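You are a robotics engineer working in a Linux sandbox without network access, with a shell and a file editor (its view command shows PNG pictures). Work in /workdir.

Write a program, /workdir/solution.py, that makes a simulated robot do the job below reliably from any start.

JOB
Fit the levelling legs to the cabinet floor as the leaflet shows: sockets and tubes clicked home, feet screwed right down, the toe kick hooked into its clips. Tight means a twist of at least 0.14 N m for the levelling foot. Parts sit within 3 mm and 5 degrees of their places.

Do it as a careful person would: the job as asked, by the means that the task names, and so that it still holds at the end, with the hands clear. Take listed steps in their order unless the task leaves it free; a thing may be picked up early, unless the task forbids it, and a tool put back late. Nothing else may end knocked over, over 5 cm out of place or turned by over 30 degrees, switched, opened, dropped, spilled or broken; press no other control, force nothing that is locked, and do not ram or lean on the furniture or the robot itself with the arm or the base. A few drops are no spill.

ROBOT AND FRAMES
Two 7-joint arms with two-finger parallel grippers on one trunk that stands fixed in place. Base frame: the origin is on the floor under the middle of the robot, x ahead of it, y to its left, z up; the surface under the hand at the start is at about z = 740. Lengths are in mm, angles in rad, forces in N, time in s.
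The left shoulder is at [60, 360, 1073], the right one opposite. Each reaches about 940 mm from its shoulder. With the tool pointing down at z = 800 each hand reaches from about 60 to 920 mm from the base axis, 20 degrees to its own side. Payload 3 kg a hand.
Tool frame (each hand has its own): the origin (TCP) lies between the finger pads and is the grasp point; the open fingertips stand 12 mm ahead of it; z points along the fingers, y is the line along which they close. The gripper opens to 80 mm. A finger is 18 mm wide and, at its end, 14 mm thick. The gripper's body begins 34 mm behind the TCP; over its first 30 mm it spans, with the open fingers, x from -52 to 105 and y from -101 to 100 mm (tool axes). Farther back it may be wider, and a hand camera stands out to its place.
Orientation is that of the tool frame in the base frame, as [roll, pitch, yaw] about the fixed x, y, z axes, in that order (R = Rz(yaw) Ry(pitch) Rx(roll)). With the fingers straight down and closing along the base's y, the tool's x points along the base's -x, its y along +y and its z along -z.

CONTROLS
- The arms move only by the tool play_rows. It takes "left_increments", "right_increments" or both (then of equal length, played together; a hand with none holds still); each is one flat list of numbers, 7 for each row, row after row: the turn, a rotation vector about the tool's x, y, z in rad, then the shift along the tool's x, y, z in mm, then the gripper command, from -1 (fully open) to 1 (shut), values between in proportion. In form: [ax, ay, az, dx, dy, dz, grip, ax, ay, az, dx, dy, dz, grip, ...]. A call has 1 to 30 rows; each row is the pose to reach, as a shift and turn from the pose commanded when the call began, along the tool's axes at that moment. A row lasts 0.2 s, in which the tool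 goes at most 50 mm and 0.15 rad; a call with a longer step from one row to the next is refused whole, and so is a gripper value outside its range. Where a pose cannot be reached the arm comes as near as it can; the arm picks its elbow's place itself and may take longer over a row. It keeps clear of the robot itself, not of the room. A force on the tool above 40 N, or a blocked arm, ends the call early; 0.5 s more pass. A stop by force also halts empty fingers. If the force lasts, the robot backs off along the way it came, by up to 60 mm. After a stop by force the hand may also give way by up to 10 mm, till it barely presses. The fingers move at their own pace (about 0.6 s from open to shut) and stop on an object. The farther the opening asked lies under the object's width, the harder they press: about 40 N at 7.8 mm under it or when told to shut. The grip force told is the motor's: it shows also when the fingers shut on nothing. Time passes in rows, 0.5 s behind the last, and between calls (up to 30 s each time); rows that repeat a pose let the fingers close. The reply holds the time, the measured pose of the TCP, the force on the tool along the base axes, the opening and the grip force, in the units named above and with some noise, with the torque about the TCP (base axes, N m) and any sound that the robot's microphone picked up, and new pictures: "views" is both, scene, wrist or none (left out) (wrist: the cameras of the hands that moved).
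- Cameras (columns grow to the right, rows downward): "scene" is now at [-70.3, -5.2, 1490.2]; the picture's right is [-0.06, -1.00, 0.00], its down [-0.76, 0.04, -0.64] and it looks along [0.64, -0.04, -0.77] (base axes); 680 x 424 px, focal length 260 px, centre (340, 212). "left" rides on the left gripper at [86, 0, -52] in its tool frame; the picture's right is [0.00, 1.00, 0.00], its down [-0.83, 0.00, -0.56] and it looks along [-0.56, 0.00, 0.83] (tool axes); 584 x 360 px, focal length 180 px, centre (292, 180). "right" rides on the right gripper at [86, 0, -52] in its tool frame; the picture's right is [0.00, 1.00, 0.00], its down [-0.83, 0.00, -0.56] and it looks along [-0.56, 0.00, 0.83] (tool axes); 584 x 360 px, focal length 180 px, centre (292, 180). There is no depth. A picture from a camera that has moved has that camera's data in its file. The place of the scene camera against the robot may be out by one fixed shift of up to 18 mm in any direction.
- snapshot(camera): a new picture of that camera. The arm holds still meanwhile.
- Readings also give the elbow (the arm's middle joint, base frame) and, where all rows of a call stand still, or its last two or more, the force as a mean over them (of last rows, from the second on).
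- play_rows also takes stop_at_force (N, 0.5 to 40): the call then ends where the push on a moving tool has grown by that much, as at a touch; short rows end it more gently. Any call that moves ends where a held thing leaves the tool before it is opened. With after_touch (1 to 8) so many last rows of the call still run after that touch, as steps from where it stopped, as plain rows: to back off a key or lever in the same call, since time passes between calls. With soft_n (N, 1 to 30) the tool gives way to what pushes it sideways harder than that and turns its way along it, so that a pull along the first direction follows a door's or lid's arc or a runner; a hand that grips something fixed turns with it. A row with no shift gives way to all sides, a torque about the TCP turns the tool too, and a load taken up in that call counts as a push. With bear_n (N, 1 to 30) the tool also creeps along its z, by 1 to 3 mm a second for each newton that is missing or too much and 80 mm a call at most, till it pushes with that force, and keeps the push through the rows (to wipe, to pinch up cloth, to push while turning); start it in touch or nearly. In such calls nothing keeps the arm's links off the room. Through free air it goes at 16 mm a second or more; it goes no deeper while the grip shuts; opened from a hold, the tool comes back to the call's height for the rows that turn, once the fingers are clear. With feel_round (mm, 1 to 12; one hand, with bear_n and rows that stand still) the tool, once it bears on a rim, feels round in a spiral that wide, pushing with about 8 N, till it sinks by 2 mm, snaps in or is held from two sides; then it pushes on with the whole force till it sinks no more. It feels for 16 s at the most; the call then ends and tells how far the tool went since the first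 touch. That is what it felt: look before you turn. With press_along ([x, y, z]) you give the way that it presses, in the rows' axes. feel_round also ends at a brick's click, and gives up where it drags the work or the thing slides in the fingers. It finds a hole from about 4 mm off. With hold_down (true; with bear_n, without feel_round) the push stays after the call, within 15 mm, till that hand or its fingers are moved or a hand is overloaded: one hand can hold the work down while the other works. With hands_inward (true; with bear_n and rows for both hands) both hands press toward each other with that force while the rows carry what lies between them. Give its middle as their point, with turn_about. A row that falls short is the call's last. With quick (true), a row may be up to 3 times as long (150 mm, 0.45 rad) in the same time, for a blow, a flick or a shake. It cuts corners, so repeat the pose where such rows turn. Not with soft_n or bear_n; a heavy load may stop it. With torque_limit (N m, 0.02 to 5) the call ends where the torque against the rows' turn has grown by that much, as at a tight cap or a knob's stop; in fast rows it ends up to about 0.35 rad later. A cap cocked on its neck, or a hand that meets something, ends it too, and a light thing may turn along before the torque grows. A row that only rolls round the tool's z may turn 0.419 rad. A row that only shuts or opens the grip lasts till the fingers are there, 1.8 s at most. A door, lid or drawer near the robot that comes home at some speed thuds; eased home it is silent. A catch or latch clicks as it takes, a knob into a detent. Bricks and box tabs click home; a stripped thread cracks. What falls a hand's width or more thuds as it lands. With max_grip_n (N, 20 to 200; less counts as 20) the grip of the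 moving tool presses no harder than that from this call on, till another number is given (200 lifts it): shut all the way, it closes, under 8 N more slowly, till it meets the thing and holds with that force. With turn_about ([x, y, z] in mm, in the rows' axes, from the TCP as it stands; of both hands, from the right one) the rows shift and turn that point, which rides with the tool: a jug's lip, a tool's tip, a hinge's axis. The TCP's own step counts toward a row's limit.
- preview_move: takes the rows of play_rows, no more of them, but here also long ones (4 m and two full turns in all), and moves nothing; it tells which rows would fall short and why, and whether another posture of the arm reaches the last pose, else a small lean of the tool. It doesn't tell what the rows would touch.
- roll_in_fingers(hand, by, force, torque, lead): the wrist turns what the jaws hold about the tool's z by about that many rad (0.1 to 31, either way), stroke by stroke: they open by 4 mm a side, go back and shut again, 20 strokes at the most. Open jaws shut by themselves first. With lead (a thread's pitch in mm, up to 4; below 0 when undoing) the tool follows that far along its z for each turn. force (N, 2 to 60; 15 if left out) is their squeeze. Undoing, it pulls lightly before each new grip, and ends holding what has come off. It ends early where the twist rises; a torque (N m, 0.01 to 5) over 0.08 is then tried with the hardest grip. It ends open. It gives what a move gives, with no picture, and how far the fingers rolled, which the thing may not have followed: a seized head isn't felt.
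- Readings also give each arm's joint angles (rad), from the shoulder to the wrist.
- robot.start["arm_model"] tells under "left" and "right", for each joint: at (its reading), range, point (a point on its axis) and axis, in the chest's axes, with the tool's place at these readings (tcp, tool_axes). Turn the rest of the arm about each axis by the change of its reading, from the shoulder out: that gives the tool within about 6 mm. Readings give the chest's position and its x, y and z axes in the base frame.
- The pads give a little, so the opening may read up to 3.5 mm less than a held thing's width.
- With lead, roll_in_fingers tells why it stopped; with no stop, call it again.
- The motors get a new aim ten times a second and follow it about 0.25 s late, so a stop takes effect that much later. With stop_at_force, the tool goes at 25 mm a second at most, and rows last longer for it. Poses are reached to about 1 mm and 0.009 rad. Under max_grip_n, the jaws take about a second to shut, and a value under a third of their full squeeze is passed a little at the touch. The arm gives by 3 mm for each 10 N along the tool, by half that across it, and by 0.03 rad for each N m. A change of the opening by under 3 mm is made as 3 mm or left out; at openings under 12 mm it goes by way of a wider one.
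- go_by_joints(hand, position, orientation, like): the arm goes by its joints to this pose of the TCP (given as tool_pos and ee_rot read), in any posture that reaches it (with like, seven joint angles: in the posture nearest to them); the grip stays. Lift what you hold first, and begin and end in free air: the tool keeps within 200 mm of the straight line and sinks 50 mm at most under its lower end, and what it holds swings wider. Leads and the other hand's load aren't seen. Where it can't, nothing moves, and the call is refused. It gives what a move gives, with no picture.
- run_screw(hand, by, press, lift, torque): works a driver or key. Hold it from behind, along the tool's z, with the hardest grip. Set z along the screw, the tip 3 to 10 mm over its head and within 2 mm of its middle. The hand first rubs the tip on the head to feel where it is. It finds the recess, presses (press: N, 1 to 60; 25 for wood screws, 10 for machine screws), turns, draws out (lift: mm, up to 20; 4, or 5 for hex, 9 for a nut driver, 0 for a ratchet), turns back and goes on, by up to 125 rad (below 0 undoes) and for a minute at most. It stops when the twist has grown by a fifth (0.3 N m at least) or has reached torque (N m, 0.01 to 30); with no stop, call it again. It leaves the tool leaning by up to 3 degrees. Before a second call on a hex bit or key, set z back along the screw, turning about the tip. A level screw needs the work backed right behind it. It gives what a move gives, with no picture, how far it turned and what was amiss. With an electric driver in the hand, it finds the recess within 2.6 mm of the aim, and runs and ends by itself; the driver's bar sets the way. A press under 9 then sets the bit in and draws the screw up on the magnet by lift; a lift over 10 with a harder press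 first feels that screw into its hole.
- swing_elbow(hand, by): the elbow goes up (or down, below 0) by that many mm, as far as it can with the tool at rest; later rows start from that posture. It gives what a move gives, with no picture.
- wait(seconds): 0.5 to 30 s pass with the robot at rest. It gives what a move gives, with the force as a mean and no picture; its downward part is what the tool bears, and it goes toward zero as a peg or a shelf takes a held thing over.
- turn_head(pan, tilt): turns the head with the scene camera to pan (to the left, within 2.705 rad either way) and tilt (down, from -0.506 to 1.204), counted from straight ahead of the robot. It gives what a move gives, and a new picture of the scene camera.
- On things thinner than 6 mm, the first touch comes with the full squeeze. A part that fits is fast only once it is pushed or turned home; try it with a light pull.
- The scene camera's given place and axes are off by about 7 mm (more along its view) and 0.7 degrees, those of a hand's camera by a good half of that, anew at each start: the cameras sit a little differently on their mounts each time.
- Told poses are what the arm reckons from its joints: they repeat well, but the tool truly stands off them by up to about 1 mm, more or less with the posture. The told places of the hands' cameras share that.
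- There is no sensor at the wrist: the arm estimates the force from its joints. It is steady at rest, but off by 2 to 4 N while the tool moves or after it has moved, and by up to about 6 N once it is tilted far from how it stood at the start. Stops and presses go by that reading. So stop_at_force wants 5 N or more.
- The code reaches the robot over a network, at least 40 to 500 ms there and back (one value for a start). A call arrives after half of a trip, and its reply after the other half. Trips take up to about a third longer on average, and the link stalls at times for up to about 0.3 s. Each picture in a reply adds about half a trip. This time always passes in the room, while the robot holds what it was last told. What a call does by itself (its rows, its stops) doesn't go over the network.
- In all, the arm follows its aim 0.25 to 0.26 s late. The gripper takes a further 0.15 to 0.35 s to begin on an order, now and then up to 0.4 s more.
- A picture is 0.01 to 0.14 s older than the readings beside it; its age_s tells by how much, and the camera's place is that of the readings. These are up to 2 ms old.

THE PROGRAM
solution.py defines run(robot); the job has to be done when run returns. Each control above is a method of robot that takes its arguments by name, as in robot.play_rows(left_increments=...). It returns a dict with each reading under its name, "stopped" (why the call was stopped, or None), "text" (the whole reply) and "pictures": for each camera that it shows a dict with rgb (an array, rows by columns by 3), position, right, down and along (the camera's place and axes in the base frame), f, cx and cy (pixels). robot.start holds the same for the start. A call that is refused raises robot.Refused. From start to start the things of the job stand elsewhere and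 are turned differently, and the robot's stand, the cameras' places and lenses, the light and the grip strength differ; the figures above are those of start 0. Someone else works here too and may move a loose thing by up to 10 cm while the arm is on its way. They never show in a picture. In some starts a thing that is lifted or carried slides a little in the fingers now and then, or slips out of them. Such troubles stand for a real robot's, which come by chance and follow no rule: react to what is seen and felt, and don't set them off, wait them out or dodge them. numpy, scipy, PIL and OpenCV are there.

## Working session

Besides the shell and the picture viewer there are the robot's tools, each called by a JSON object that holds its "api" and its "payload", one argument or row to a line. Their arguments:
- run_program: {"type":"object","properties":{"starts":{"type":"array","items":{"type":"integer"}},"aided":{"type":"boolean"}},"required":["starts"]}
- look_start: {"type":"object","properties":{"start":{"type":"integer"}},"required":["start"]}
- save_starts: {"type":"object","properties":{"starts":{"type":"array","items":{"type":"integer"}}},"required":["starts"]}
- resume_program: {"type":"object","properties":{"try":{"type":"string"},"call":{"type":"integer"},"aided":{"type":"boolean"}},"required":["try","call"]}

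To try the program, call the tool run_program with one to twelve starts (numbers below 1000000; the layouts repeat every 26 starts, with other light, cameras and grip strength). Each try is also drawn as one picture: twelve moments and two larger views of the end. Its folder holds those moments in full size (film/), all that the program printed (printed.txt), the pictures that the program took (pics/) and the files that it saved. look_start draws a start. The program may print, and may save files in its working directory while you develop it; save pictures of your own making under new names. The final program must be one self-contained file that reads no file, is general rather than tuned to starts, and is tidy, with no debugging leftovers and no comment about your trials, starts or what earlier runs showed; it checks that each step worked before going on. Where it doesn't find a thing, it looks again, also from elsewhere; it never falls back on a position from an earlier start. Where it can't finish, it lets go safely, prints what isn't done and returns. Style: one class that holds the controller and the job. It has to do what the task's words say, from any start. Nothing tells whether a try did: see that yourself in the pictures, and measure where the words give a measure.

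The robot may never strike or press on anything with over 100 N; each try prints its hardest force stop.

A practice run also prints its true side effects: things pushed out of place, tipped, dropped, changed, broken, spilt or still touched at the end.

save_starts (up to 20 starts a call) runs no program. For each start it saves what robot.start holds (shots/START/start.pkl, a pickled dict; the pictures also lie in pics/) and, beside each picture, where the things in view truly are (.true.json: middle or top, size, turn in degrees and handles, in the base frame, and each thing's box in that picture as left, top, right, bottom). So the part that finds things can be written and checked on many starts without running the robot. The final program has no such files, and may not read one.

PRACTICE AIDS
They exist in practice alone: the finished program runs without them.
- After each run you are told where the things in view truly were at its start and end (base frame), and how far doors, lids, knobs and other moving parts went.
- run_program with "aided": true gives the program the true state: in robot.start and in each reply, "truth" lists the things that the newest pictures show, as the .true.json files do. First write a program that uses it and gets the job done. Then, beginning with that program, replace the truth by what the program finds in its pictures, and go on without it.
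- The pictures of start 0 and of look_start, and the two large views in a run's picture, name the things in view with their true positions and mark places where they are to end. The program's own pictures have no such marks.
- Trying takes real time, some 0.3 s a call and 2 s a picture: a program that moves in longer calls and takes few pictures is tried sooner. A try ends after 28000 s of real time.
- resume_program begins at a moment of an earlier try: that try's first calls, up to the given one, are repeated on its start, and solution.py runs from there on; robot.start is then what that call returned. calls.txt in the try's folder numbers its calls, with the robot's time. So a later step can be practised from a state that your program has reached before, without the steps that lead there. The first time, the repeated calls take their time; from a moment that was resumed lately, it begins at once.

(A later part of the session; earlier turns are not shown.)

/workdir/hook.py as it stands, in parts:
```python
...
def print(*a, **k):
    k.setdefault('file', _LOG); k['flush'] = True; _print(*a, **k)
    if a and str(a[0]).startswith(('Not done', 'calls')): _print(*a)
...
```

{"api": "run_program", "payload": {
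  "starts": [2,3,4,5,7,8,9,10,11,12,13,14],
  "aided": true
}}

```text
start 2: the program ran to its end; ended at 2625 s after 1118 calls; force stops 0; side effects: none; picture: runs/017_start2/film.png
truly, at the start (base frame, mm): toe kick clip middle [589.0, -267.0, 749.0], turned -73.0 degrees; toe kick clip middle [608.0, -404.0, 749.0], turned -31.0 degrees; toe kick board middle [665.0, -480.0, 791.0], turned 0.0 degrees; leg socket middle [691.0, 284.0, 766.0], turned -90.0 degrees; leg tube middle [504.0, 228.0, 755.0], turned 64.0 degrees; levelling foot middle [668.0, -564.0, 760.0], turned 73.0 degrees; leg socket middle [691.0, 196.0, 766.0], turned -90.0 degrees; leg tube middle [548.0, 309.0, 755.0], turned -5.0 degrees; levelling foot middle [772.0, -425.0, 762.0], turned 161.0 degrees; leg socket middle [884.0, 340.0, 760.0], turned 147.0 degrees; leg tube middle [595.0, 229.0, 755.0], turned -99.0 degrees; levelling foot middle [850.0, -232.0, 760.0], turned -161.0 degrees; leg socket middle [844.0, 180.0, 761.0], turned -129.0 degrees; leg tube middle [575.0, 390.0, 755.0], turned 176.0 degrees; levelling foot middle [853.0, -359.0, 760.0], turned -93.0 degrees; cabinet floor panel middle [660.0, -60.0, 749.0], turned -90.0 degrees
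truly, at the end (base frame, mm): toe kick clip middle [609.0, 40.0, 795.0], turned -89.0 degrees; toe kick clip middle [608.0, -160.0, 795.0], turned -87.0 degrees; toe kick board middle [665.0, -480.0, 791.0], turned 0.0 degrees; leg socket middle [620.0, 40.0, 766.0], turned -90.0 degrees; leg tube middle [620.0, 40.0, 800.0], turned 104.0 degrees; levelling foot middle [681.0, -60.0, 778.0], turned 34.0 degrees; leg socket middle [750.0, 40.0, 766.0], turned -151.0 degrees; leg tube middle [750.0, 40.0, 800.0], turned 164.0 degrees; levelling foot middle [772.0, -425.0, 762.0], turned 161.0 degrees; leg socket middle [749.0, -160.0, 766.0], turned 178.0 degrees; leg tube middle [619.0, -160.0, 800.0], turned 46.0 degrees; levelling foot middle [750.0, 40.0, 834.0], turned 5.0 degrees; leg socket middle [619.0, -160.0, 766.0], turned -19.0 degrees; leg tube middle [749.0, -160.0, 800.0], turned -122.0 degrees; levelling foot middle [620.0, 40.0, 834.0], turned -77.0 degrees
Not done: 2 of 4 foot parts are fitted, and none of the later steps
calls 1118 views 218 time 2624 cpu 237

start 3: the program ran to its end; ended at 3769 s after 1431 calls; force stops 0; side effects: none; picture: runs/017_start3/film.png
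truly, at the start (base frame, mm): toe kick clip middle [470.0, -182.0, 749.0], turned 180.0 degrees; toe kick clip middle [582.0, -295.0, 749.0], turned 173.0 degrees; toe kick board middle [615.0, -380.0, 791.0], turned 0.0 degrees; leg socket middle [641.0, 384.0, 766.0], turned -90.0 degrees; leg tube middle [482.0, 273.0, 755.0], turned 49.0 degrees; levelling foot middle [463.0, -289.0, 760.0], turned -37.0 degrees; leg socket middle [679.0, 229.0, 761.0], turned 8.0 degrees; leg tube middle [477.0, 408.0, 755.0], turned 146.0 degrees; levelling foot middle [600.0, -484.0, 760.0], turned 86.0 degrees; leg socket middle [885.0, 360.0, 760.0], turned -79.0 degrees; leg tube middle [577.0, 300.0, 755.0], turned 65.0 degrees; levelling foot middle [587.0, -184.0, 760.0], turned 21.0 degrees; leg socket middle [788.0, 247.0, 761.0], turned -145.0 degrees; leg tube middle [623.0, 473.0, 755.0], turned 150.0 degrees; levelling foot middle [801.0, -305.0, 760.0], turned 161.0 degrees; cabinet floor panel middle [610.0, 40.0, 749.0], turned -90.0 degrees
truly, at the end (base frame, mm): toe kick clip middle [558.0, -59.0, 795.0], turned -89.0 degrees; toe kick clip middle [558.0, 142.0, 795.0], turned -90.0 degrees; toe kick board middle [615.0, -380.0, 791.0], turned 0.0 degrees; leg socket middle [699.0, -59.0, 766.0], turned -15.0 degrees; leg tube middle [699.0, -59.0, 800.0], turned 90.0 degrees; levelling foot middle [718.0, 42.0, 778.0], turned -158.0 degrees; leg socket middle [569.0, -59.0, 766.0], turned 103.0 degrees; leg tube middle [569.0, 141.0, 800.0], turned 151.0 degrees; levelling foot middle [600.0, -484.0, 760.0], turned 86.0 degrees; leg socket middle [569.0, 141.0, 766.0], turned 56.0 degrees; leg tube middle [699.0, 141.0, 800.0], turned 36.0 degrees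; levelling foot middle [587.0, 42.0, 778.0], turned 96.0 degrees; leg socket middle [699.0, 141.0, 766.0], turned -5.0 degrees; leg tube middle [569.0, -59.0, 800.0], turned 45.0 degrees; levelling foot middle [801.0, -305.0, 760.0], turned 161.0 degrees
Not done: 0 of 4 foot parts are fitted, and none of the later steps
calls 1431 views 358 time 3769 cpu 409

start 4: the program ran to its end; ended at 2565 s after 1335 calls; force stops 0; side effects: none; picture: runs/017_start4/film.png
truly, at the start (base frame, mm): toe kick clip middle [524.0, -121.0, 749.0], turned -43.0 degrees; toe kick clip middle [446.0, -194.0, 749.0], turned -172.0 degrees; toe kick board middle [615.0, -330.0, 791.0], turned 0.0 degrees; leg socket middle [641.0, 434.0, 766.0], turned -90.0 degrees; leg tube middle [471.0, 360.0, 755.0], turned 72.0 degrees; levelling foot middle [569.0, -232.0, 760.0], turned 134.0 degrees; leg socket middle [588.0, 299.0, 761.0], turned 97.0 degrees; leg tube middle [489.0, 503.0, 755.0], turned 168.0 degrees; levelling foot middle [544.0, -420.0, 760.0], turned -170.0 degrees; leg socket middle [729.0, 434.0, 766.0], turned -90.0 degrees; leg tube middle [506.0, 280.0, 755.0], turned -17.0 degrees; levelling foot middle [788.0, -140.0, 760.0], turned -59.0 degrees; leg socket middle [734.0, 292.0, 761.0], turned 173.0 degrees; leg tube middle [556.0, 407.0, 755.0], turned -102.0 degrees; levelling foot middle [907.0, -129.0, 760.0], turned -134.0 degrees; cabinet floor panel middle [610.0, 90.0, 749.0], turned -90.0 degrees
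truly, at the end (base frame, mm): toe kick clip middle [524.0, -121.0, 749.0], turned -43.0 degrees; toe kick clip middle [446.0, -194.0, 749.0], turned -172.0 degrees; toe kick board middle [615.0, -330.0, 791.0], turned 0.0 degrees; leg socket middle [699.0, -11.0, 766.0], turned 14.0 degrees; leg tube middle [569.0, 189.0, 800.0], turned -78.0 degrees; levelling foot middle [569.0, -232.0, 760.0], turned 134.0 degrees; leg socket middle [569.0, 189.0, 766.0], turned -66.0 degrees; leg tube middle [699.0, -11.0, 800.0], turned -62.0 degrees; levelling foot middle [544.0, -420.0, 760.0], turned -170.0 degrees; leg socket middle [699.0, 189.0, 766.0], turned -4.0 degrees; leg tube middle [506.0, 280.0, 755.0], turned -17.0 degrees; levelling foot middle [788.0, -140.0, 760.0], turned -59.0 degrees; leg socket middle [569.0, -11.0, 766.0], turned -100.0 degrees; leg tube middle [569.0, -11.0, 800.0], turned -115.0 degrees; levelling foot middle [907.0, -129.0, 760.0], turned -134.0 degrees
Not done: 3 of 4 tube parts are fitted, and none of the later steps
calls 1335 views 507 time 2565 cpu 236

start 5: the program ran to its end; ended at 2854 s after 1229 calls; force stops 0; side effects: none; picture: runs/017_start5/film.png
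truly, at the start (base frame, mm): toe kick clip middle [515.0, -319.0, 749.0], turned -125.0 degrees; toe kick clip middle [571.0, -413.0, 749.0], turned 95.0 degrees; toe kick board middle [615.0, -530.0, 791.0], turned 0.0 degrees; leg socket middle [641.0, 234.0, 766.0], turned -90.0 degrees; leg tube middle [509.0, 116.0, 755.0], turned 123.0 degrees; levelling foot middle [720.0, -484.0, 757.0], turned 154.0 degrees; leg socket middle [662.0, 87.0, 761.0], turned 98.0 degrees; leg tube middle [482.0, 233.0, 755.0], turned -151.0 degrees; levelling foot middle [561.0, -584.0, 760.0], turned -84.0 degrees; leg socket middle [864.0, 255.0, 760.0], turned -113.0 degrees; leg tube middle [577.0, 125.0, 755.0], turned -105.0 degrees; levelling foot middle [646.0, -304.0, 762.0], turned -117.0 degrees; leg socket middle [785.0, 150.0, 761.0], turned -46.0 degrees; leg tube middle [514.0, 313.0, 755.0], turned 142.0 degrees; levelling foot middle [777.0, -392.0, 760.0], turned 73.0 degrees; cabinet floor panel middle [610.0, -110.0, 749.0], turned -90.0 degrees
truly, at the end (base frame, mm): toe kick clip middle [558.0, -210.0, 795.0], turned -90.0 degrees; toe kick clip middle [558.0, -11.0, 795.0], turned -89.0 degrees; toe kick board middle [615.0, -530.0, 791.0], turned 0.0 degrees; leg socket middle [699.0, -11.0, 766.0], turned 0.0 degrees; leg tube middle [569.0, -11.0, 800.0], turned 107.0 degrees; levelling foot middle [720.0, -484.0, 757.0], turned 154.0 degrees; leg socket middle [569.0, -11.0, 766.0], turned -170.0 degrees; leg tube middle [699.0, -11.0, 800.0], turned -150.0 degrees; levelling foot middle [498.0, -112.0, 778.0], turned 79.0 degrees; leg socket middle [699.0, -211.0, 766.0], turned -128.0 degrees; leg tube middle [699.0, -211.0, 800.0],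 turned 172.0 degrees; levelling foot middle [569.0, -11.0, 834.0], turned -113.0 degrees; leg socket middle [569.0, -211.0, 766.0], turned 12.0 degrees; leg tube middle [569.0, -211.0, 800.0], turned -41.0 degrees; levelling foot middle [569.0, -211.0, 834.0], turned 74.0 degrees
Not done: 2 of 4 foot parts are fitted, and none of the later steps
calls 1229 views 256 time 2854 cpu 235

start 7: the program did not end by itself; ended at 68 s after 50 calls; force stops 0; side effects: none; picture: runs/017_start7/film.png
truly, at the start (base frame, mm): toe kick clip middle [471.0, -228.0, 749.0], turned -66.0 degrees; toe kick clip middle [491.0, -338.0, 749.0], turned 9.0 degrees; toe kick board middle [615.0, -430.0, 791.0], turned 0.0 degrees; leg socket middle [641.0, 334.0, 766.0], turned -90.0 degrees; leg tube middle [467.0, 217.0, 755.0], turned 19.0 degrees; levelling foot middle [491.0, -525.0, 760.0], turned 174.0 degrees; leg socket middle [683.0, 183.0, 761.0], turned 29.0 degrees; leg tube middle [480.0, 398.0, 755.0], turned -171.0 degrees; levelling foot middle [828.0, -333.0, 760.0], turned -126.0 degrees; leg socket middle [788.0, 330.0, 761.0], turned -168.0 degrees; leg tube middle [561.0, 242.0, 755.0], turned 102.0 degrees; levelling foot middle [786.0, -233.0, 760.0], turned 123.0 degrees; leg socket middle [795.0, 227.0, 761.0], turned -83.0 degrees; leg tube middle [588.0, 417.0, 755.0], turned 109.0 degrees; levelling foot middle [594.0, -328.0, 760.0], turned 154.0 degrees; cabinet floor panel middle [610.0, -10.0, 749.0], turned -90.0 degrees
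truly, at the end (base frame, mm): toe kick clip middle [471.0, -228.0, 749.0], turned -66.0 degrees; toe kick clip middle [491.0, -338.0, 749.0], turned 9.0 degrees; toe kick board middle [615.0, -430.0, 791.0], turned 0.0 degrees; leg socket middle [641.0, 334.0, 766.0], turned -90.0 degrees; leg tube middle [467.0, 217.0, 755.0], turned 19.0 degrees; levelling foot middle [491.0, -525.0, 760.0], turned 174.0 degrees; leg socket middle [683.0, 183.0, 761.0], turned 29.0 degrees; leg tube middle [480.0, 398.0, 755.0], turned -171.0 degrees; levelling foot middle [828.0, -333.0, 760.0], turned -126.0 degrees; leg socket middle [788.0, 330.0, 761.0], turned -168.0 degrees; leg tube middle [561.0, 242.0, 755.0], turned 102.0 degrees; levelling foot middle [786.0, -233.0, 760.0], turned 123.0 degrees; leg socket middle [795.0, 227.0, 761.0], turned -83.0 degrees; leg tube middle [588.0, 417.0, 755.0], turned 109.0 degrees; levelling foot middle [594.0, -328.0, 760.0], turned 154.0 degrees

start 8: the program ran to its end; ended at 2669 s after 1361 calls; force stops 0; side effects: none; picture: runs/017_start8/film.png
truly, at the start (base frame, mm): toe kick clip middle [519.0, -299.0, 749.0], turned -177.0 degrees; toe kick clip middle [524.0, -381.0, 749.0], turned -101.0 degrees; toe kick board middle [615.0, -480.0, 791.0], turned 0.0 degrees; leg socket middle [590.0, 378.0, 760.0], turned -8.0 degrees; leg tube middle [485.0, 173.0, 755.0], turned 18.0 degrees; levelling foot middle [705.0, -239.0, 760.0], turned 171.0 degrees; leg socket middle [632.0, 138.0, 761.0], turned -156.0 degrees; leg tube middle [433.0, 289.0, 755.0], turned -24.0 degrees; levelling foot middle [641.0, -384.0, 763.0], turned -90.0 degrees; leg socket middle [793.0, 300.0, 761.0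], turned -69.0 degrees; leg tube middle [559.0, 166.0, 755.0], turned -98.0 degrees; levelling foot middle [812.0, -323.0, 760.0], turned 176.0 degrees; leg socket middle [729.0, 196.0, 766.0], turned -90.0 degrees; leg tube middle [536.0, 244.0, 755.0], turned -164.0 degrees; levelling foot middle [625.0, -573.0, 760.0], turned -26.0 degrees; cabinet floor panel middle [610.0, -60.0, 749.0], turned -90.0 degrees
truly, at the end (base frame, mm): toe kick clip middle [519.0, -299.0, 749.0], turned -177.0 degrees; toe kick clip middle [524.0, -381.0, 749.0], turned -101.0 degrees; toe kick board middle [615.0, -480.0, 791.0], turned 0.0 degrees; leg socket middle [569.0, -159.0, 766.0], turned 53.0 degrees; leg tube middle [569.0, 41.0, 800.0], turned -135.0 degrees; levelling foot middle [705.0, -239.0, 760.0], turned 171.0 degrees; leg socket middle [699.0, 41.0, 766.0], turned -55.0 degrees; leg tube middle [699.0, -159.0, 800.0], turned 12.0 degrees; levelling foot middle [641.0, -384.0, 763.0], turned -90.0 degrees; leg socket middle [699.0, -159.0, 766.0], turned 77.0 degrees; leg tube middle [699.0, 41.0, 800.0], turned 74.0 degrees; levelling foot middle [812.0, -323.0, 760.0], turned 176.0 degrees; leg socket middle [569.0, 41.0, 766.0], turned -15.0 degrees; leg tube middle [536.0, 244.0, 755.0], turned -164.0 degrees; levelling foot middle [625.0, -573.0, 760.0], turned -26.0 degrees
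Not done: 3 of 4 tube parts are fitted, and none of the later steps
calls 1359 views 505 time 2669 cpu 212

start 9: the program ran to its end; ended at 2427 s after 1279 calls; force stops 0; side effects: none; picture: runs/017_start9/film.png
truly, at the start (base frame, mm): toe kick clip middle [468.0, -228.0, 749.0], turned -173.0 degrees; toe kick clip middle [561.0, -258.0, 749.0], turned -27.0 degrees; toe kick board middle [615.0, -380.0, 791.0], turned 0.0 degrees; leg socket middle [621.0, 451.0, 761.0], turned -148.0 degrees; leg tube middle [437.0, 255.0, 755.0], turned -172.0 degrees; levelling foot middle [590.0, -162.0, 760.0], turned -173.0 degrees; leg socket middle [641.0, 296.0, 766.0], turned -90.0 degrees; leg tube middle [497.0, 495.0, 755.0], turned -131.0 degrees; levelling foot middle [641.0, -284.0, 763.0], turned -90.0 degrees; leg socket middle [748.0, 445.0, 761.0], turned 151.0 degrees; leg tube middle [563.0, 281.0, 755.0], turned 15.0 degrees; levelling foot middle [841.0, -118.0, 760.0], turned 56.0 degrees; leg socket middle [787.0, 289.0, 761.0], turned 73.0 degrees; leg tube middle [552.0, 350.0, 755.0], turned -21.0 degrees; levelling foot middle [784.0, -313.0, 760.0], turned -128.0 degrees; cabinet floor panel middle [610.0, 40.0, 749.0], turned -90.0 degrees
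truly, at the end (base frame, mm): toe kick clip middle [468.0, -228.0, 749.0], turned -173.0 degrees; toe kick clip middle [561.0, -258.0, 749.0], turned -27.0 degrees; toe kick board middle [615.0, -380.0, 791.0], turned 0.0 degrees; leg socket middle [569.0, -60.0, 766.0], turned 125.0 degrees; leg tube middle [437.0, 255.0, 755.0], turned -172.0 degrees; levelling foot middle [590.0, -162.0, 760.0], turned -173.0 degrees; leg socket middle [699.0, 140.0, 766.0], turned -69.0 degrees; leg tube middle [699.0, -60.0, 800.0], turned 16.0 degrees; levelling foot middle [641.0, -284.0, 763.0], turned -90.0 degrees; leg socket middle [699.0, -60.0, 766.0], turned 57.0 degrees; leg tube middle [623.0, 41.0, 773.0], turned 179.0 degrees; levelling foot middle [841.0, -118.0, 760.0], turned 56.0 degrees; leg socket middle [569.0, 140.0, 766.0], turned 149.0 degrees; leg tube middle [699.0, 140.0, 800.0], turned 118.0 degrees; levelling foot middle [784.0, -313.0, 760.0], turned -128.0 degrees
Not done: 2 of 4 tube parts are fitted, and none of the later steps
calls 1279 views 494 time 2427 cpu 225

start 10: the program did not end by itself; ended at 66 s after 49 calls; force stops 0; side effects: none; picture: runs/017_start10/film.png
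truly, at the start (base frame, mm): toe kick clip middle [534.0, -285.0, 749.0], turned -123.0 degrees; toe kick clip middle [600.0, -373.0, 749.0], turned 72.0 degrees; toe kick board middle [665.0, -430.0, 791.0], turned 0.0 degrees; leg socket middle [672.0, 391.0, 761.0], turned -74.0 degrees; leg tube middle [534.0, 197.0, 755.0], turned -126.0 degrees; levelling foot middle [643.0, -286.0, 760.0], turned -109.0 degrees; leg socket middle [702.0, 186.0, 761.0], turned 15.0 degrees; leg tube middle [600.0, 460.0, 755.0], turned 40.0 degrees; levelling foot middle [656.0, -527.0, 760.0], turned 38.0 degrees; leg socket middle [836.0, 334.0, 761.0], turned 52.0 degrees; leg tube middle [508.0, 294.0, 755.0], turned -68.0 degrees; levelling foot middle [821.0, -301.0, 762.0], turned -117.0 degrees; leg socket middle [779.0, 246.0, 766.0], turned -90.0 degrees; leg tube middle [591.0, 379.0, 755.0], turned 119.0 degrees; levelling foot middle [843.0, -209.0, 760.0], turned 73.0 degrees; cabinet floor panel middle [660.0, -10.0, 749.0], turned -90.0 degrees
truly, at the end (base frame, mm): toe kick clip middle [534.0, -285.0, 749.0], turned -123.0 degrees; toe kick clip middle [600.0, -373.0, 749.0], turned 72.0 degrees; toe kick board middle [665.0, -430.0, 791.0], turned 0.0 degrees; leg socket middle [672.0, 391.0, 761.0], turned -74.0 degrees; leg tube middle [534.0, 197.0, 755.0], turned -126.0 degrees; levelling foot middle [643.0, -286.0, 760.0], turned -109.0 degrees; leg socket middle [702.0, 186.0, 761.0], turned 15.0 degrees; leg tube middle [600.0, 460.0, 755.0], turned 40.0 degrees; levelling foot middle [656.0, -527.0, 760.0], turned 38.0 degrees; leg socket middle [836.0, 334.0, 761.0], turned 52.0 degrees; leg tube middle [508.0, 294.0, 755.0], turned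 -68.0 degrees; levelling foot middle [821.0, -301.0, 762.0], turned -117.0 degrees; leg socket middle [779.0, 246.0, 766.0], turned -90.0 degrees; leg tube middle [591.0, 379.0, 755.0], turned 119.0 degrees; levelling foot middle [843.0, -209.0, 760.0], turned 73.0 degrees

start 11: the program did not end by itself; ended at 479 s after 227 calls; force stops 0; side effects: none; picture: runs/017_start11/film.png
truly, at the start (base frame, mm): toe kick clip middle [539.0, -259.0, 749.0], turned 74.0 degrees; toe kick clip middle [514.0, -408.0, 749.0], turned -174.0 degrees; toe kick board middle [615.0, -480.0, 791.0], turned 0.0 degrees; leg socket middle [703.0, 382.0, 760.0], turned 161.0 degrees; leg tube middle [448.0, 195.0, 755.0], turned -111.0 degrees; levelling foot middle [877.0, -240.0, 760.0], turned 57.0 degrees; leg socket middle [641.0, 196.0, 766.0], turned -90.0 degrees; leg tube middle [541.0, 226.0, 755.0], turned 30.0 degrees; levelling foot middle [641.0, -384.0, 763.0], turned -90.0 degrees; leg socket middle [729.0, 284.0, 766.0], turned -90.0 degrees; leg tube middle [548.0, 140.0, 755.0], turned 10.0 degrees; levelling foot middle [847.0, -383.0, 760.0], turned 58.0 degrees; leg socket middle [729.0, 196.0, 766.0], turned -90.0 degrees; leg tube middle [569.0, 298.0, 776.0], turned -87.0 degrees; levelling foot middle [557.0, -572.0, 760.0], turned 163.0 degrees; cabinet floor panel middle [610.0, -60.0, 749.0], turned -90.0 degrees
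truly, at the end (base frame, mm): toe kick clip middle [539.0, -259.0, 749.0], turned 74.0 degrees; toe kick clip middle [514.0, -408.0, 749.0], turned -174.0 degrees; toe kick board middle [615.0, -480.0, 791.0], turned 0.0 degrees; leg socket middle [569.0, -159.0, 766.0], turned -124.0 degrees; leg tube middle [448.0, 195.0, 755.0], turned -111.0 degrees; levelling foot middle [877.0, -240.0, 760.0], turned 57.0 degrees; leg socket middle [699.0, -159.0, 766.0], turned -166.0 degrees; leg tube middle [541.0, 226.0, 755.0], turned 30.0 degrees; levelling foot middle [641.0, -384.0, 763.0], turned -90.0 degrees; leg socket middle [569.0, 41.0, 766.0], turned 90.0 degrees; leg tube middle [548.0, 140.0, 755.0], turned 10.0 degrees; levelling foot middle [847.0, -383.0, 760.0], turned 58.0 degrees; leg socket middle [699.0, 41.0, 766.0], turned 0.0 degrees; leg tube middle [569.0, 298.0, 776.0], turned -87.0 degrees; levelling foot middle [557.0, -572.0, 760.0], turned 163.0 degrees; cabinet floor panel middle [609.0, -59.0, 749.0], turned -90.0 degrees

start 12: the program did not end by itself; ended at 1163 s after 509 calls; force stops 0; side effects: none; picture: runs/017_start12/film.png
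truly, at the start (base frame, mm): toe kick clip middle [618.0, -379.0, 749.0], turned -80.0 degrees; toe kick clip middle [568.0, -481.0, 749.0], turned 176.0 degrees; toe kick board middle [665.0, -580.0, 791.0], turned 0.0 degrees; leg socket middle [528.0, 260.0, 760.0], turned 110.0 degrees; leg tube middle [601.0, 40.0, 755.0], turned 14.0 degrees; levelling foot middle [475.0, -396.0, 760.0], turned -143.0 degrees; leg socket middle [691.0, 96.0, 766.0], turned -90.0 degrees; leg tube middle [511.0, 92.0, 755.0], turned 94.0 degrees; levelling foot middle [883.0, -509.0, 760.0], turned -97.0 degrees; leg socket middle [783.0, 250.0, 760.0], turned -103.0 degrees; leg tube middle [582.0, 101.0, 776.0], turned -107.0 degrees; levelling foot middle [829.0, -409.0, 760.0], turned 169.0 degrees; leg socket middle [779.0, 96.0, 766.0], turned -90.0 degrees; leg tube middle [617.0, 176.0, 755.0], turned -156.0 degrees; levelling foot middle [552.0, -674.0, 760.0], turned -34.0 degrees; cabinet floor panel middle [660.0, -160.0, 749.0], turned -90.0 degrees
truly, at the end (base frame, mm): toe kick clip middle [608.0, -258.0, 795.0], turned -89.0 degrees; toe kick clip middle [608.0, -58.0, 795.0], turned -89.0 degrees; toe kick board middle [665.0, -580.0, 791.0], turned 0.0 degrees; leg socket middle [749.0, -59.0, 766.0], turned 35.0 degrees; leg tube middle [749.0, -259.0, 800.0], turned -45.0 degrees; levelling foot middle [475.0, -396.0, 760.0], turned -143.0 degrees; leg socket middle [749.0, -259.0, 766.0], turned 150.0 degrees; leg tube middle [619.0, -59.0, 800.0], turned 25.0 degrees; levelling foot middle [883.0, -509.0, 760.0], turned -97.0 degrees; leg socket middle [619.0, -59.0, 766.0], turned -177.0 degrees; leg tube middle [749.0, -59.0, 800.0], turned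 103.0 degrees; levelling foot middle [829.0, -409.0, 760.0], turned 169.0 degrees; leg socket middle [619.0, -259.0, 766.0], turned -122.0 degrees; leg tube middle [619.0, -259.0, 800.0], turned -67.0 degrees; levelling foot middle [552.0, -674.0, 760.0], turned -34.0 degrees; cabinet floor panel middle [659.0, -159.0, 749.0], turned -90.0 degrees

start 13: the program ran to its end; ended at 2929 s after 1305 calls; force stops 0; side effects: none; picture: runs/017_start13/film.png
truly, at the start (base frame, mm): toe kick clip middle [472.0, -370.0, 749.0], turned 92.0 degrees; toe kick clip middle [561.0, -403.0, 749.0], turned 157.0 degrees; toe kick board middle [615.0, -530.0, 791.0], turned 0.0 degrees; leg socket middle [641.0, 234.0, 766.0], turned -90.0 degrees; leg tube middle [540.0, 78.0, 755.0], turned 86.0 degrees; levelling foot middle [641.0, -346.0, 763.0], turned -90.0 degrees; leg socket middle [641.0, 82.0, 761.0], turned -96.0 degrees; leg tube middle [478.0, 172.0, 755.0], turned 109.0 degrees; levelling foot middle [683.0, -618.0, 760.0], turned -86.0 degrees; leg socket middle [799.0, 240.0, 761.0], turned -92.0 degrees; leg tube middle [568.0, 128.0, 755.0], turned -53.0 degrees; levelling foot middle [801.0, -71.0, 760.0], turned 109.0 degrees; leg socket middle [724.0, 83.0, 761.0], turned -79.0 degrees; leg tube middle [553.0, 243.0, 755.0], turned -180.0 degrees; levelling foot middle [861.0, -394.0, 760.0], turned 36.0 degrees; cabinet floor panel middle [610.0, -110.0, 749.0], turned -90.0 degrees
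truly, at the end (base frame, mm): toe kick clip middle [472.0, -370.0, 749.0], turned 92.0 degrees; toe kick clip middle [561.0, -403.0, 749.0], turned 157.0 degrees; toe kick board middle [615.0, -530.0, 791.0], turned 0.0 degrees; leg socket middle [699.0, -10.0, 766.0], turned 90.0 degrees; leg tube middle [568.0, -10.0, 800.0], turned 167.0 degrees; levelling foot middle [641.0, -346.0, 763.0], turned -90.0 degrees; leg socket middle [568.0, -210.0, 766.0], turned -26.0 degrees; leg tube middle [699.0, -10.0, 800.0], turned 45.0 degrees; levelling foot middle [683.0, -618.0, 760.0], turned -86.0 degrees; leg socket middle [698.0, -210.0, 766.0], turned 94.0 degrees; leg tube middle [568.0, -210.0, 800.0], turned -150.0 degrees; levelling foot middle [801.0, -71.0, 760.0], turned 109.0 degrees; leg socket middle [569.0, -10.0, 766.0], turned -4.0 degrees; leg tube middle [553.0, 243.0, 755.0], turned -180.0 degrees; levelling foot middle [861.0, -394.0, 760.0], turned 36.0 degrees
Not done: 3 of 4 tube parts are fitted, and none of the later steps
calls 1305 views 474 time 2929 cpu 206

start 14: the program ran to its end; ended at 3008 s after 1486 calls; force stops 0; side effects: none; picture: runs/017_start14/film.png
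truly, at the start (base frame, mm): toe kick clip middle [453.0, -116.0, 749.0], turned -53.0 degrees; toe kick clip middle [576.0, -225.0, 749.0], turned -112.0 degrees; toe kick board middle [615.0, -330.0, 791.0], turned 0.0 degrees; leg socket middle [538.0, 535.0, 760.0], turned 71.0 degrees; leg tube middle [490.0, 321.0, 755.0], turned 0.0 degrees; levelling foot middle [570.0, -423.0, 760.0], turned -34.0 degrees; leg socket middle [641.0, 346.0, 766.0], turned -90.0 degrees; leg tube middle [464.0, 388.0, 755.0], turned 37.0 degrees; levelling foot middle [535.0, -105.0, 760.0], turned 13.0 degrees; leg socket middle [741.0, 519.0, 760.0], turned 24.0 degrees; leg tube middle [567.0, 364.0, 755.0], turned 88.0 degrees; levelling foot middle [798.0, -78.0, 760.0], turned 99.0 degrees; leg socket middle [782.0, 351.0, 761.0], turned 79.0 degrees; leg tube middle [588.0, 435.0, 776.0], turned -103.0 degrees; levelling foot middle [713.0, -290.0, 757.0], turned 0.0 degrees; cabinet floor panel middle [610.0, 90.0, 749.0], turned -90.0 degrees
truly, at the end (base frame, mm): toe kick clip middle [559.0, 188.0, 795.0], turned -91.0 degrees; toe kick clip middle [559.0, -11.0, 795.0], turned -92.0 degrees; toe kick board middle [615.0, -330.0, 791.0], turned 0.0 degrees; leg socket middle [569.0, -11.0, 766.0], turned 11.0 degrees; leg tube middle [699.0, -12.0, 800.0], turned -15.0 degrees; levelling foot middle [569.0, 189.0, 834.0], turned -109.0 degrees; leg socket middle [699.0, 188.0, 766.0], turned 0.0 degrees; leg tube middle [699.0, 188.0, 800.0], turned 135.0 degrees; levelling foot middle [569.0, -11.0, 834.0], turned 73.0 degrees; leg socket middle [699.0, -12.0, 766.0], turned -37.0 degrees; leg tube middle [569.0, 189.0, 800.0], turned 2.0 degrees;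 levelling foot middle [699.0, -12.0, 834.0], turned -65.0 degrees; leg socket middle [569.0, 189.0, 766.0], turned -146.0 degrees; leg tube middle [569.0, -11.0, 800.0], turned -164.0 degrees; levelling foot middle [713.0, -290.0, 757.0], turned 0.0 degrees
Not done: 3 of 4 foot parts are fitted, and none of the later steps
calls 1486 views 501 time 3008 cpu 204
```

```bash
cd /workdir; free -m; cat /sys/fs/cgroup/memory.max /sys/fs/cgroup/memory.peak /sys/fs/cgroup/memory.events 2>/dev/null; df -h /workdir | tail -1; for s in 7 10 11 12; do echo == $s; ls runs/017_start$s | grep -v state | tr '\n' ' '; tail -3 runs/017_start$s/printed.txt | cut -c1-200; tail -2 runs/017_start$s/calls.txt | cut -c1-150; done
```

```text
               total        used        free      shared  buff/cache   available
Mem:            3984         361        3441          13         414        3623
Swap:              0           0           0
/dev/vda        252G  4.3G   77G   6% /
== 7
calls.txt film film.png log.txt pics printed.txt solution.py trace.txt 49 67.5 s go_by_joints
50 67.6 s snapshot
== 10
calls.txt film film.png log.txt pics printed.txt solution.py trace.txt 48 65.8 s go_by_joints
49 65.9 s snapshot
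== 11
calls.txt film film.png log.txt pics printed.txt solution.py trace.txt 226 478.6 s go_by_joints
227 478.9 s snapshot
== 12
calls.txt film film.png log.txt pics printed.txt solution.py trace.txt 508 1162.7 s go_by_joints
509 1163.1 s snapshot
```

```bash
cd /workdir && (dmesg 2>/dev/null | grep -i "killed process" | cut -c1-170 | tail -5); cat > lg.py <<'E'
import sys,re
# lg.py run [from [to]] : log without routine successes
d=sys.argv[1]; a=int(sys.argv[2]) if len(sys.argv)>2 else 0; b=int(sys.argv[3]) if len(sys.argv)>3 else 99999
n=0
for l in open('runs/%s/log.txt'%d):
    m=re.match(r'\s*(?:\[|!! |REFUSED )(\d+)',l)
    if m: n=int(m.group(1))
    if not a<=n<=b: continue
    if re.search(r'click_home True|slide_in True|screw_down True|calibrate|free_hands|put_aside None',l): continue
    l=re.sub(r' \d+s\]',']',l.strip()); l=re.sub(r'\s+',' ',l).replace('[ ','[')
    print(l[:int(__import__('os').environ.get('W',170))])
E
python3 lg.py 017_start4 230 620
```

```text
[237] plan left tube at[557. 406. 755.] t93 lean33 gap5 cost30 -> rest t0 lean59 at[632. 32.]
[244] confirm True tube t90 v7.0 err[-0.3 -8. -0.8] dt0
!! 250 596s go_by_joints l -> [631.5, 79.3, 919.6] F[0.1, 0.9, 2.3] w0.0 ['heard: thud', 'stopped (left hand): the held thing left the tool; the commanded pose is now the
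[250] set_down LOST
[281] find_parts f0 c0 f0 c0 f0 t89v3 t90v0 f0
[311] find_parts f0 f0 c0 f0 c0 t90v0 f0 t90v3 t173v3
[313] confirm True tube t89 v1.0 err[-4. -1.2 -1.4] dt-0
[313] plan right tube at[472. 357. 753.] t90 lean10 gap12 cost43 -> rest t89 lean10 at[500. 87.]
[320] confirm True tube t89 v5.4 err[1.8 -0.2 -2.4] dt-0
[329] look_in_hand moved[-1.2 -0. -1.4] 0.8deg w28.9 err[0. 0. -2.3] dt1
[334] plan right tube at[500. 87. 772.] t89 lean30 gap6 cost30 -> rest t0 lean59 at[500. 87.]
[339] confirm True tube t89 v7.7 err[1.8 -0.2 -0.8] dt-0
[347] look_in_hand moved[-0.6 0. 0.1] 1.4deg w28.8 err[0.9 -1. 0.6] dt1
[352] plan right tube at[500. 87. 793.] t0 lean0 gap12 cost3 -> fit
[357] confirm True tube t0 v10.7 err[0.6 -2.1 -1.4] dt1
[364] look_in_hand moved[-0.7 -0. -0.1] 1.3deg w28.9 err[2.1 -0.3 -1.3] dt0
[374] plan right tube at[643. 29. 790.] t173 lean33 gap12 cost46 -> rest t89 lean50 at[500. 87.]
[379] confirm False tube t173 v3.0 err[11.6 19.2 17. ] dt84
[379] pick LOST
[410] find_parts f0 c0 f0 c0 f0 f0 t90v0 t90v3
[412] confirm True tube t89 v0.8 err[-8. 0. -1.5] dt-0
[414] confirm False tube t89 v0.8 err[-8. 0. -1.5] dt-0
[416] confirm True tube t90 v1.8 err[-3.5 -1.3 -2.8] dt0
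[416] plan right tube at[633. 9. 772.] t90 lean19 gap6 cost46 -> rest t89 lean20 at[500. 87.]
[423] confirm True tube t90 v3.5 err[1.9 -1.5 -1.6] dt0
[430] look_in_hand moved[-1.6 0. 0.2] 1.8deg w28.9 err[-0.1 0.4 -2.4] dt2
[435] plan right tube at[500. 87. 772.] t89 lean30 gap6 cost30 -> rest t0 lean59 at[500. 87.]
[440] confirm True tube t89 v6.5 err[-0.4 -2.6 -1.2] dt-0
[447] look_in_hand moved[-0.4 0. 0.1] 1.2deg w29.2 err[0.7 -0.4 -0.4] dt0
[452] plan right tube at[500. 87. 793.] t0 lean0 gap12 cost3 -> fit
[457] confirm True tube t0 v9.5 err[0.6 -1.9 -1.5] dt1
[464] look_in_hand moved[-0.6 -0. 0.3] 1.3deg w29.5 err[2. 0.6 -2.3] dt0
[475] plan NONE
[475] plan NONE
[506] find_parts f0 f0 c0 c0 f0 f0 t90v0
[508] confirm False tube t90 v0.0 err[1.2 -2.1 -1. ] dt0
[510] confirm False tube t90 v0.0 err[1.2 -2.1 -1. ] dt0
[512] confirm True tube t89 v0.7 err[0.9 -2.3 -0.6] dt-0
[514] confirm True tube t89 v1.8 err[1.1 -2.2 -0.8] dt-0
[514] plan NONE
[514] plan NONE
[545] find_parts f0 c0 c0 f0 f0 f0 t89v0
[548] confirm False tube t89 v0.0 err[1.5 -2. -1.2] dt-0
[550] confirm False tube t89 v0.0 err[1.5 -2. -1.2] dt-0
[552] confirm True tube t89 v1.0 err[-5.3 -0.8 -2.5] dt-0
[554] confirm True tube t89 v2.0 err[2.2 -2.7 -3. ] dt-0
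[554] plan NONE
[554] plan NONE
[585] find_parts c0 f0 f0 c0 f0 f0 t92v0
[588] confirm False tube t92 v0.0 err[1.1 -2. -0.9] dt2
[590] confirm True tube t89 v1.0 err[-8.2 0.4 -1.5] dt-0
[592] confirm True tube t90 v1.9 err[-4.5 -1.2 -3. ] dt0
[592] plan NONE
[592] plan NONE
```

```bash
cd /workdir && for s in 2 3 5 14; do echo "=== $s"; W=150 python3 lg.py 017_start$s | grep -v "confirm True\|look_in_hand moved\[-\?[012]\.[0-9]* -\?[01]\.[0-9]* -\?[012]\.[0-9]*\] [0-2]\.\|> fit\|> rest" | head -22; done
```

```text
=== 2
[49] find_parts s0 f0 s0 s0 c0 t90v0 f173 c0 f0 t93v5 t86v4 f0 t90v0 s30
[186] confirm False tube t90 v0.0 err[-0.9 -0.4 -0.9] dt0
[289] look_in_hand moved[-0.3 -0. -0.7] 4.1deg w29.4 err[1. -0.5 -0.4] dt3
[411] skew_of 1.2deg err[-1. -0.6 -1. ] dt0 dyaw0
[417] skew_of 2.6deg err[-2.2 0.2 -0.9] dt0 dyaw-0
[452] look_in_hand None w47.9
[497] look_in_hand moved[0.1 0. 0. ] 1.0deg w47.5 err[0.3 0.5 -0.9] dt1
[515] look_in_hand None w48.1
[534] look_in_hand None w47.9
[553] look_in_hand None w48.1
[572] look_in_hand None w48.1
[574] look_in_hand moved[0.1 0. -0. ] 0.4deg w48.1 err[-0.7 -1. -0.9] dt-0
[591] look_in_hand None w47.9
[611] look_in_hand None w47.9
[630] look_in_hand None w47.9
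[649] look_in_hand None w47.9
[668] look_in_hand None w47.9
[670] look_in_hand moved[0.1 0. -0. ] 0.0deg w47.9 err[-0.7 -0.4 -1.9] dt-1
[687] look_in_hand None w47.9
[689] look_in_hand moved[-0.8 0. -1. ] 0.7deg w47.9 err[0.3 1.5 -2.3] dt-0
[706] look_in_hand None w47.9
[725] look_in_hand None w47.9
=== 3
[50] find_parts s30 s0 f0 f0 f0 c0 s30 t89v1 t89v6 s0 c4 t89v2 t89v0 f0
[205] look_in_hand moved[-0.7 -0. 0. ] 1.1deg w29.4 err[0.7 0.8 -0.7] dt0
[228] look_in_hand moved[-0. 0.1 0. ] 0.2deg w29.7 err[0.9 0.9 -1.2] dt0
[287] confirm False tube t89 v1.8 err[-72.1 -43.3 -1. ] dt-0
[287] pick LOST
[319] find_parts f0 t90v6 c0 f0 f0 c0 t90v3 f0
[353] look_in_hand moved[-2.3 0.2 -0.8] 4.0deg w28.6 err[0.2 0.3 -1.4] dt2
[437] plan NONE
[437] plan NONE
[468] find_parts f0 f0 c0 f0 f0
[468] plan NONE
[468] plan NONE
[499] find_parts f0 f0 f0 c0 f0
[499] plan NONE
[499] plan NONE
[530] find_parts f0 f0 f0 c0 f0
[530] plan NONE
[530] plan NONE
[561] find_parts f0 f0 f0 f0 c0
[561] plan NONE
[561] plan NONE
[592] find_parts f0 f0 f0 c0 f0
=== 5
[49] find_parts s0 s30 f0 t90v5 s0 t90v0 f8 t89v6 c0 c0 t90v0 f0 s29 f59
[109] look_in_hand moved[0.2 -0. 0.7] 3.3deg w41.2 err[-1.6 1. -0.7] dt-2
[148] confirm False socket t29 v0.0 err[-92. 4.8 -1.6] dt10
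[148] pick LOST
[179] find_parts f0 t90v5 t90v0 f4 t89v0 c0 t89v2 s30 c0 f0 f58
[207] confirm False tube t90 v0.1 err[-1.6 0.1 -1.3] dt0
[216] confirm False tube t90 v1.1 err[-1.5 0.1 -1.2] dt0
[216] pick LOST
[247] find_parts f0 f4 t90v4 c0 t89v2 f0 c0 t89v2 t89v1 f59
[514] skew_of -0.1deg err[-1.8 0.3 -1.3] dt0 dyaw-0
[520] skew_of 0.4deg err[-0.9 0.3 -1.3] dt0 dyaw-1
[557] look_in_hand moved[-1.3 -0. -1. ] 0.5deg w47.6 err[-2.8 0.4 -1.1] dt-0
[598] look_in_hand None w47.2
[617] look_in_hand None w47.2
[636] look_in_hand None w47.2
[655] look_in_hand None w47.2
[675] look_in_hand None w47.2
[694] look_in_hand None w47.2
[713] look_in_hand None w47.2
[732] look_in_hand None w47.2
[754] look_in_hand None w47.2
[774] look_in_hand None w47.2
=== 14
[50] find_parts f0 s0 f0 s0 s0 c0 c1 f0 t90v0 s30 t90v0 t89v8 t0v0 f58
[134] look_in_hand moved[-0.1 -0.1 -0. ] 0.1deg w40.8 err[1.4 -0.7 -2.2] dt-1
[189] look_in_hand moved[-1.1 -0.2 -0. ] 2.1deg w28.8 err[1.3 -0.8 -2.3] dt1
[251] pick False
[280] look_in_hand None w28.8
[316] pick False
[382] plan NONE
[432] skew_of -1.5deg err[0.6 -1.2 -1.5] dt0 dyaw0
[438] skew_of -1.9deg err[0.6 -1.1 -1.4] dt0 dyaw0
[495] look_in_hand None w48.0
[516] look_in_hand None w48.0
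[551] confirm False foot t58 v0.0 err[-0.7 -1.8 0.1] dt-0
[551] pick LOST
[582] find_parts f58
[588] confirm False foot t58 v0.0 err[0.3 -1.3 -1.3] dt-0
[588] pick LOST
[620] find_parts f59
[626] confirm False foot t59 v0.0 err[0.4 -1.6 -1.2] dt0
[626] pick LOST
[657] find_parts f59
[663] confirm False foot t59 v0.0 err[0.2 -1.1 -1.6] dt0
[663] pick LOST
```

```bash
cd /workdir && for s in 8 9 13 11 12; do echo "=== $s"; W=150 python3 lg.py 017_start$s | grep -v "confirm True\|look_in_hand moved\[-\?[012]\.[0-9]* -\?[01]\.[0-9]* -\?[012]\.[0-9]*\] [0-2]\.\|> fit\|> rest" | head -17; done
```

```text
=== 8
[49] find_parts s29 f0 s0 s0 c0 t90v0 c0 t90v7 f0 f0 s30 t89v0 t90v0 f37
[163] confirm False tube t90 v0.0 err[0.4 0.6 -1.5] dt0
[167] confirm False tube t89 v0.0 err[0.5 1.4 -2.8] dt-0
[175] confirm False tube t90 v0.0 err[0.7 1.2 -1.5] dt0
[177] confirm False tube t90 v0.0 err[0.7 1.2 -1.5] dt0
[179] confirm False tube t90 v0.0 err[0.7 1.2 -1.5] dt0
[181] confirm False tube t90 v0.0 err[0.7 1.2 -1.5] dt0
REFUSED 183 go_by_joints it found no way there; nothing moved
[187] travel False
[187] pick False
[191] confirm False tube t90 v1.0 err[0.7 0.7 -2. ] dt0
[195] confirm False tube t89 v1.0 err[6.4 2.6 -2. ] dt-0
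[199] confirm False tube t90 v0.0 err[0.7 1.2 -1.5] dt0
[201] confirm False tube t90 v0.0 err[0.7 1.2 -1.5] dt0
[203] confirm False tube t90 v0.0 err[0.7 1.2 -1.5] dt0
[205] confirm False tube t90 v0.0 err[0.7 1.2 -1.5] dt0
[229] confirm False tube t90 v0.0 err[0.7 1.2 -1.5] dt0
=== 9
[50] find_parts f0 c0 s0 c0 s30 f0 f0 t89v0 s9 f0 t90v1 t90v0 t88v1 s30
[126] look_in_hand None w39.7
[153] confirm False tube t89 v0.0 err[-0.3 1.2 -2.4] dt-0
[155] confirm False tube t89 v0.0 err[-0.3 1.2 -2.4] dt-0
[157] confirm False tube t89 v0.0 err[-0.3 1.2 -2.4] dt-0
[161] confirm False tube t90 v0.5 err[-0.2 0.3 -2.4] dt0
[165] confirm False tube t90 v0.0 err[-0.9 0.6 -2.1] dt0
[167] confirm False tube t90 v0.0 err[-0.9 0.6 -2.1] dt0
[169] confirm False tube t90 v0.0 err[-0.9 0.6 -2.1] dt0
[171] confirm False tube t90 v0.0 err[-0.9 0.6 -2.1] dt0
[193] confirm False tube t90 v0.0 err[-0.9 0.6 -2.1] dt0
[195] confirm False tube t90 v0.0 err[-0.9 0.6 -2.1] dt0
[197] confirm False tube t90 v0.0 err[-0.9 0.6 -2.1] dt0
[199] confirm False tube t90 v0.0 err[-0.9 0.6 -2.1] dt0
[221] confirm False tube t90 v0.0 err[-0.9 0.6 -2.1] dt0
[223] confirm False tube t90 v0.0 err[-0.9 0.6 -2.1] dt0
[225] confirm False tube t90 v0.0 err[-0.9 0.6 -2.1] dt0
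=== 13
[49] find_parts f0 c0 s29 s0 c0 f0 f0 f0 t90v0 s29 t90v3 t90v4 s30 t83v4
[166] confirm False tube t90 v0.0 err[1.2 -0.1 -1.4] dt0
[223] look_in_hand moved[0.2 0. -0. ] 0.2deg w29.2 err[-0.2 -0.3 -1. ] dt-1
[296] click_home False
[312] click_home False
[352] confirm False tube t90 v1.0 err[1.3 -0.2 -1.3] dt0
[352] pick LOST
[383] find_parts f0 c0 c0 f0 f0 f0 t90v2
[389] confirm False tube t90 v1.5 err[1.4 -0.4 -0.8] dt0
[389] pick LOST
[420] find_parts c0 f0 f0 f0 c0 f0 t89v2
[426] confirm False tube t89 v1.5 err[1. -0.5 -0.8] dt-0
[426] pick LOST
[458] find_parts f0 c0 f0 c0 f0 f0 t89v0
[462] confirm False tube t89 v0.0 err[252.5 119.2 -43.5] dt90
[464] confirm False tube t89 v0.0 err[252.5 119.2 -43.5] dt90
[466] confirm False tube t89 v0.0 err[252.5 119.2 -43.5] dt90
=== 11
[49] find_parts c0 f0 f0 f0 c0 s0 f0 s0 s0 s0 t89v1 t89v4 t3v4 t94v0
[106] look_in_hand moved[-1.8 0. -1. ] 0.1deg w41.0 err[0.5 0. -1.9] dt0
[163] confirm False tube t89 v0.9 err[-1.1 -0.4 -1.6] dt-0
[165] confirm False tube t89 v0.9 err[-1.1 -0.4 -1.6] dt-0
[175] confirm False tube t90 v0.0 err[-0.3 -0.3 -1.2] dt0
[180] confirm False tube t3 v4.5 err[1.4 1.2 -1.6] dt4
[180] pick LOST
[212] find_parts f0 c0 f0 f0 f0 c0 t89v1 t90v2 t90v0 t0v4
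[215] confirm False tube t89 v0.8 err[-1. -0.1 -1.1] dt-0
[217] confirm False tube t89 v0.8 err[-1. -0.1 -1.1] dt-0
[221] confirm False tube t90 v0.0 err[-1.2 0.2 -0.8] dt0
=== 12
[49] find_parts s0 f0 s0 s0 t90v1 s0 c0 c0 f0 f0 t90v7 f0 t90v0 t0v8
!! 89 184s play_rows r 5x[1.1 -1.6 -117.4 1. ] -> [526.4, 263.4, 911.5] F[0.6, 1.7, -0.1] w29.7 ['heard: thud', 'stopped in row 5 (right hand): the he
[90] set_down LOST
[90] put_aside LOST
[121] find_parts s0 f0 c0 c0 s0 s0 f0 t90v0 f0 f0 t87v0 t89v5 t0v6
[332] look_in_hand moved[-0.2 0.1 0. ] 0.5deg w29.3 err[2.6 1.5 -2.1] dt1
!! 375 881s play_rows r 4x[16.1 -0.1 -19.1 1. ] -> [648.1, -165.0, 803.3] F[4.5, 0.0, 1.4] w0.0 ['stopped in row 4 (right hand): the held thing left t
[375] pick LOST
[407] find_parts f0 f1 t90v2 c0 c0 f0 f0
[503] skew_of 0.7deg err[-0.5 1. -0.2] dt0 dyaw-0
[509] skew_of 0.6deg err[-0.3 0.9 -0.1] dt0 dyaw-0
```

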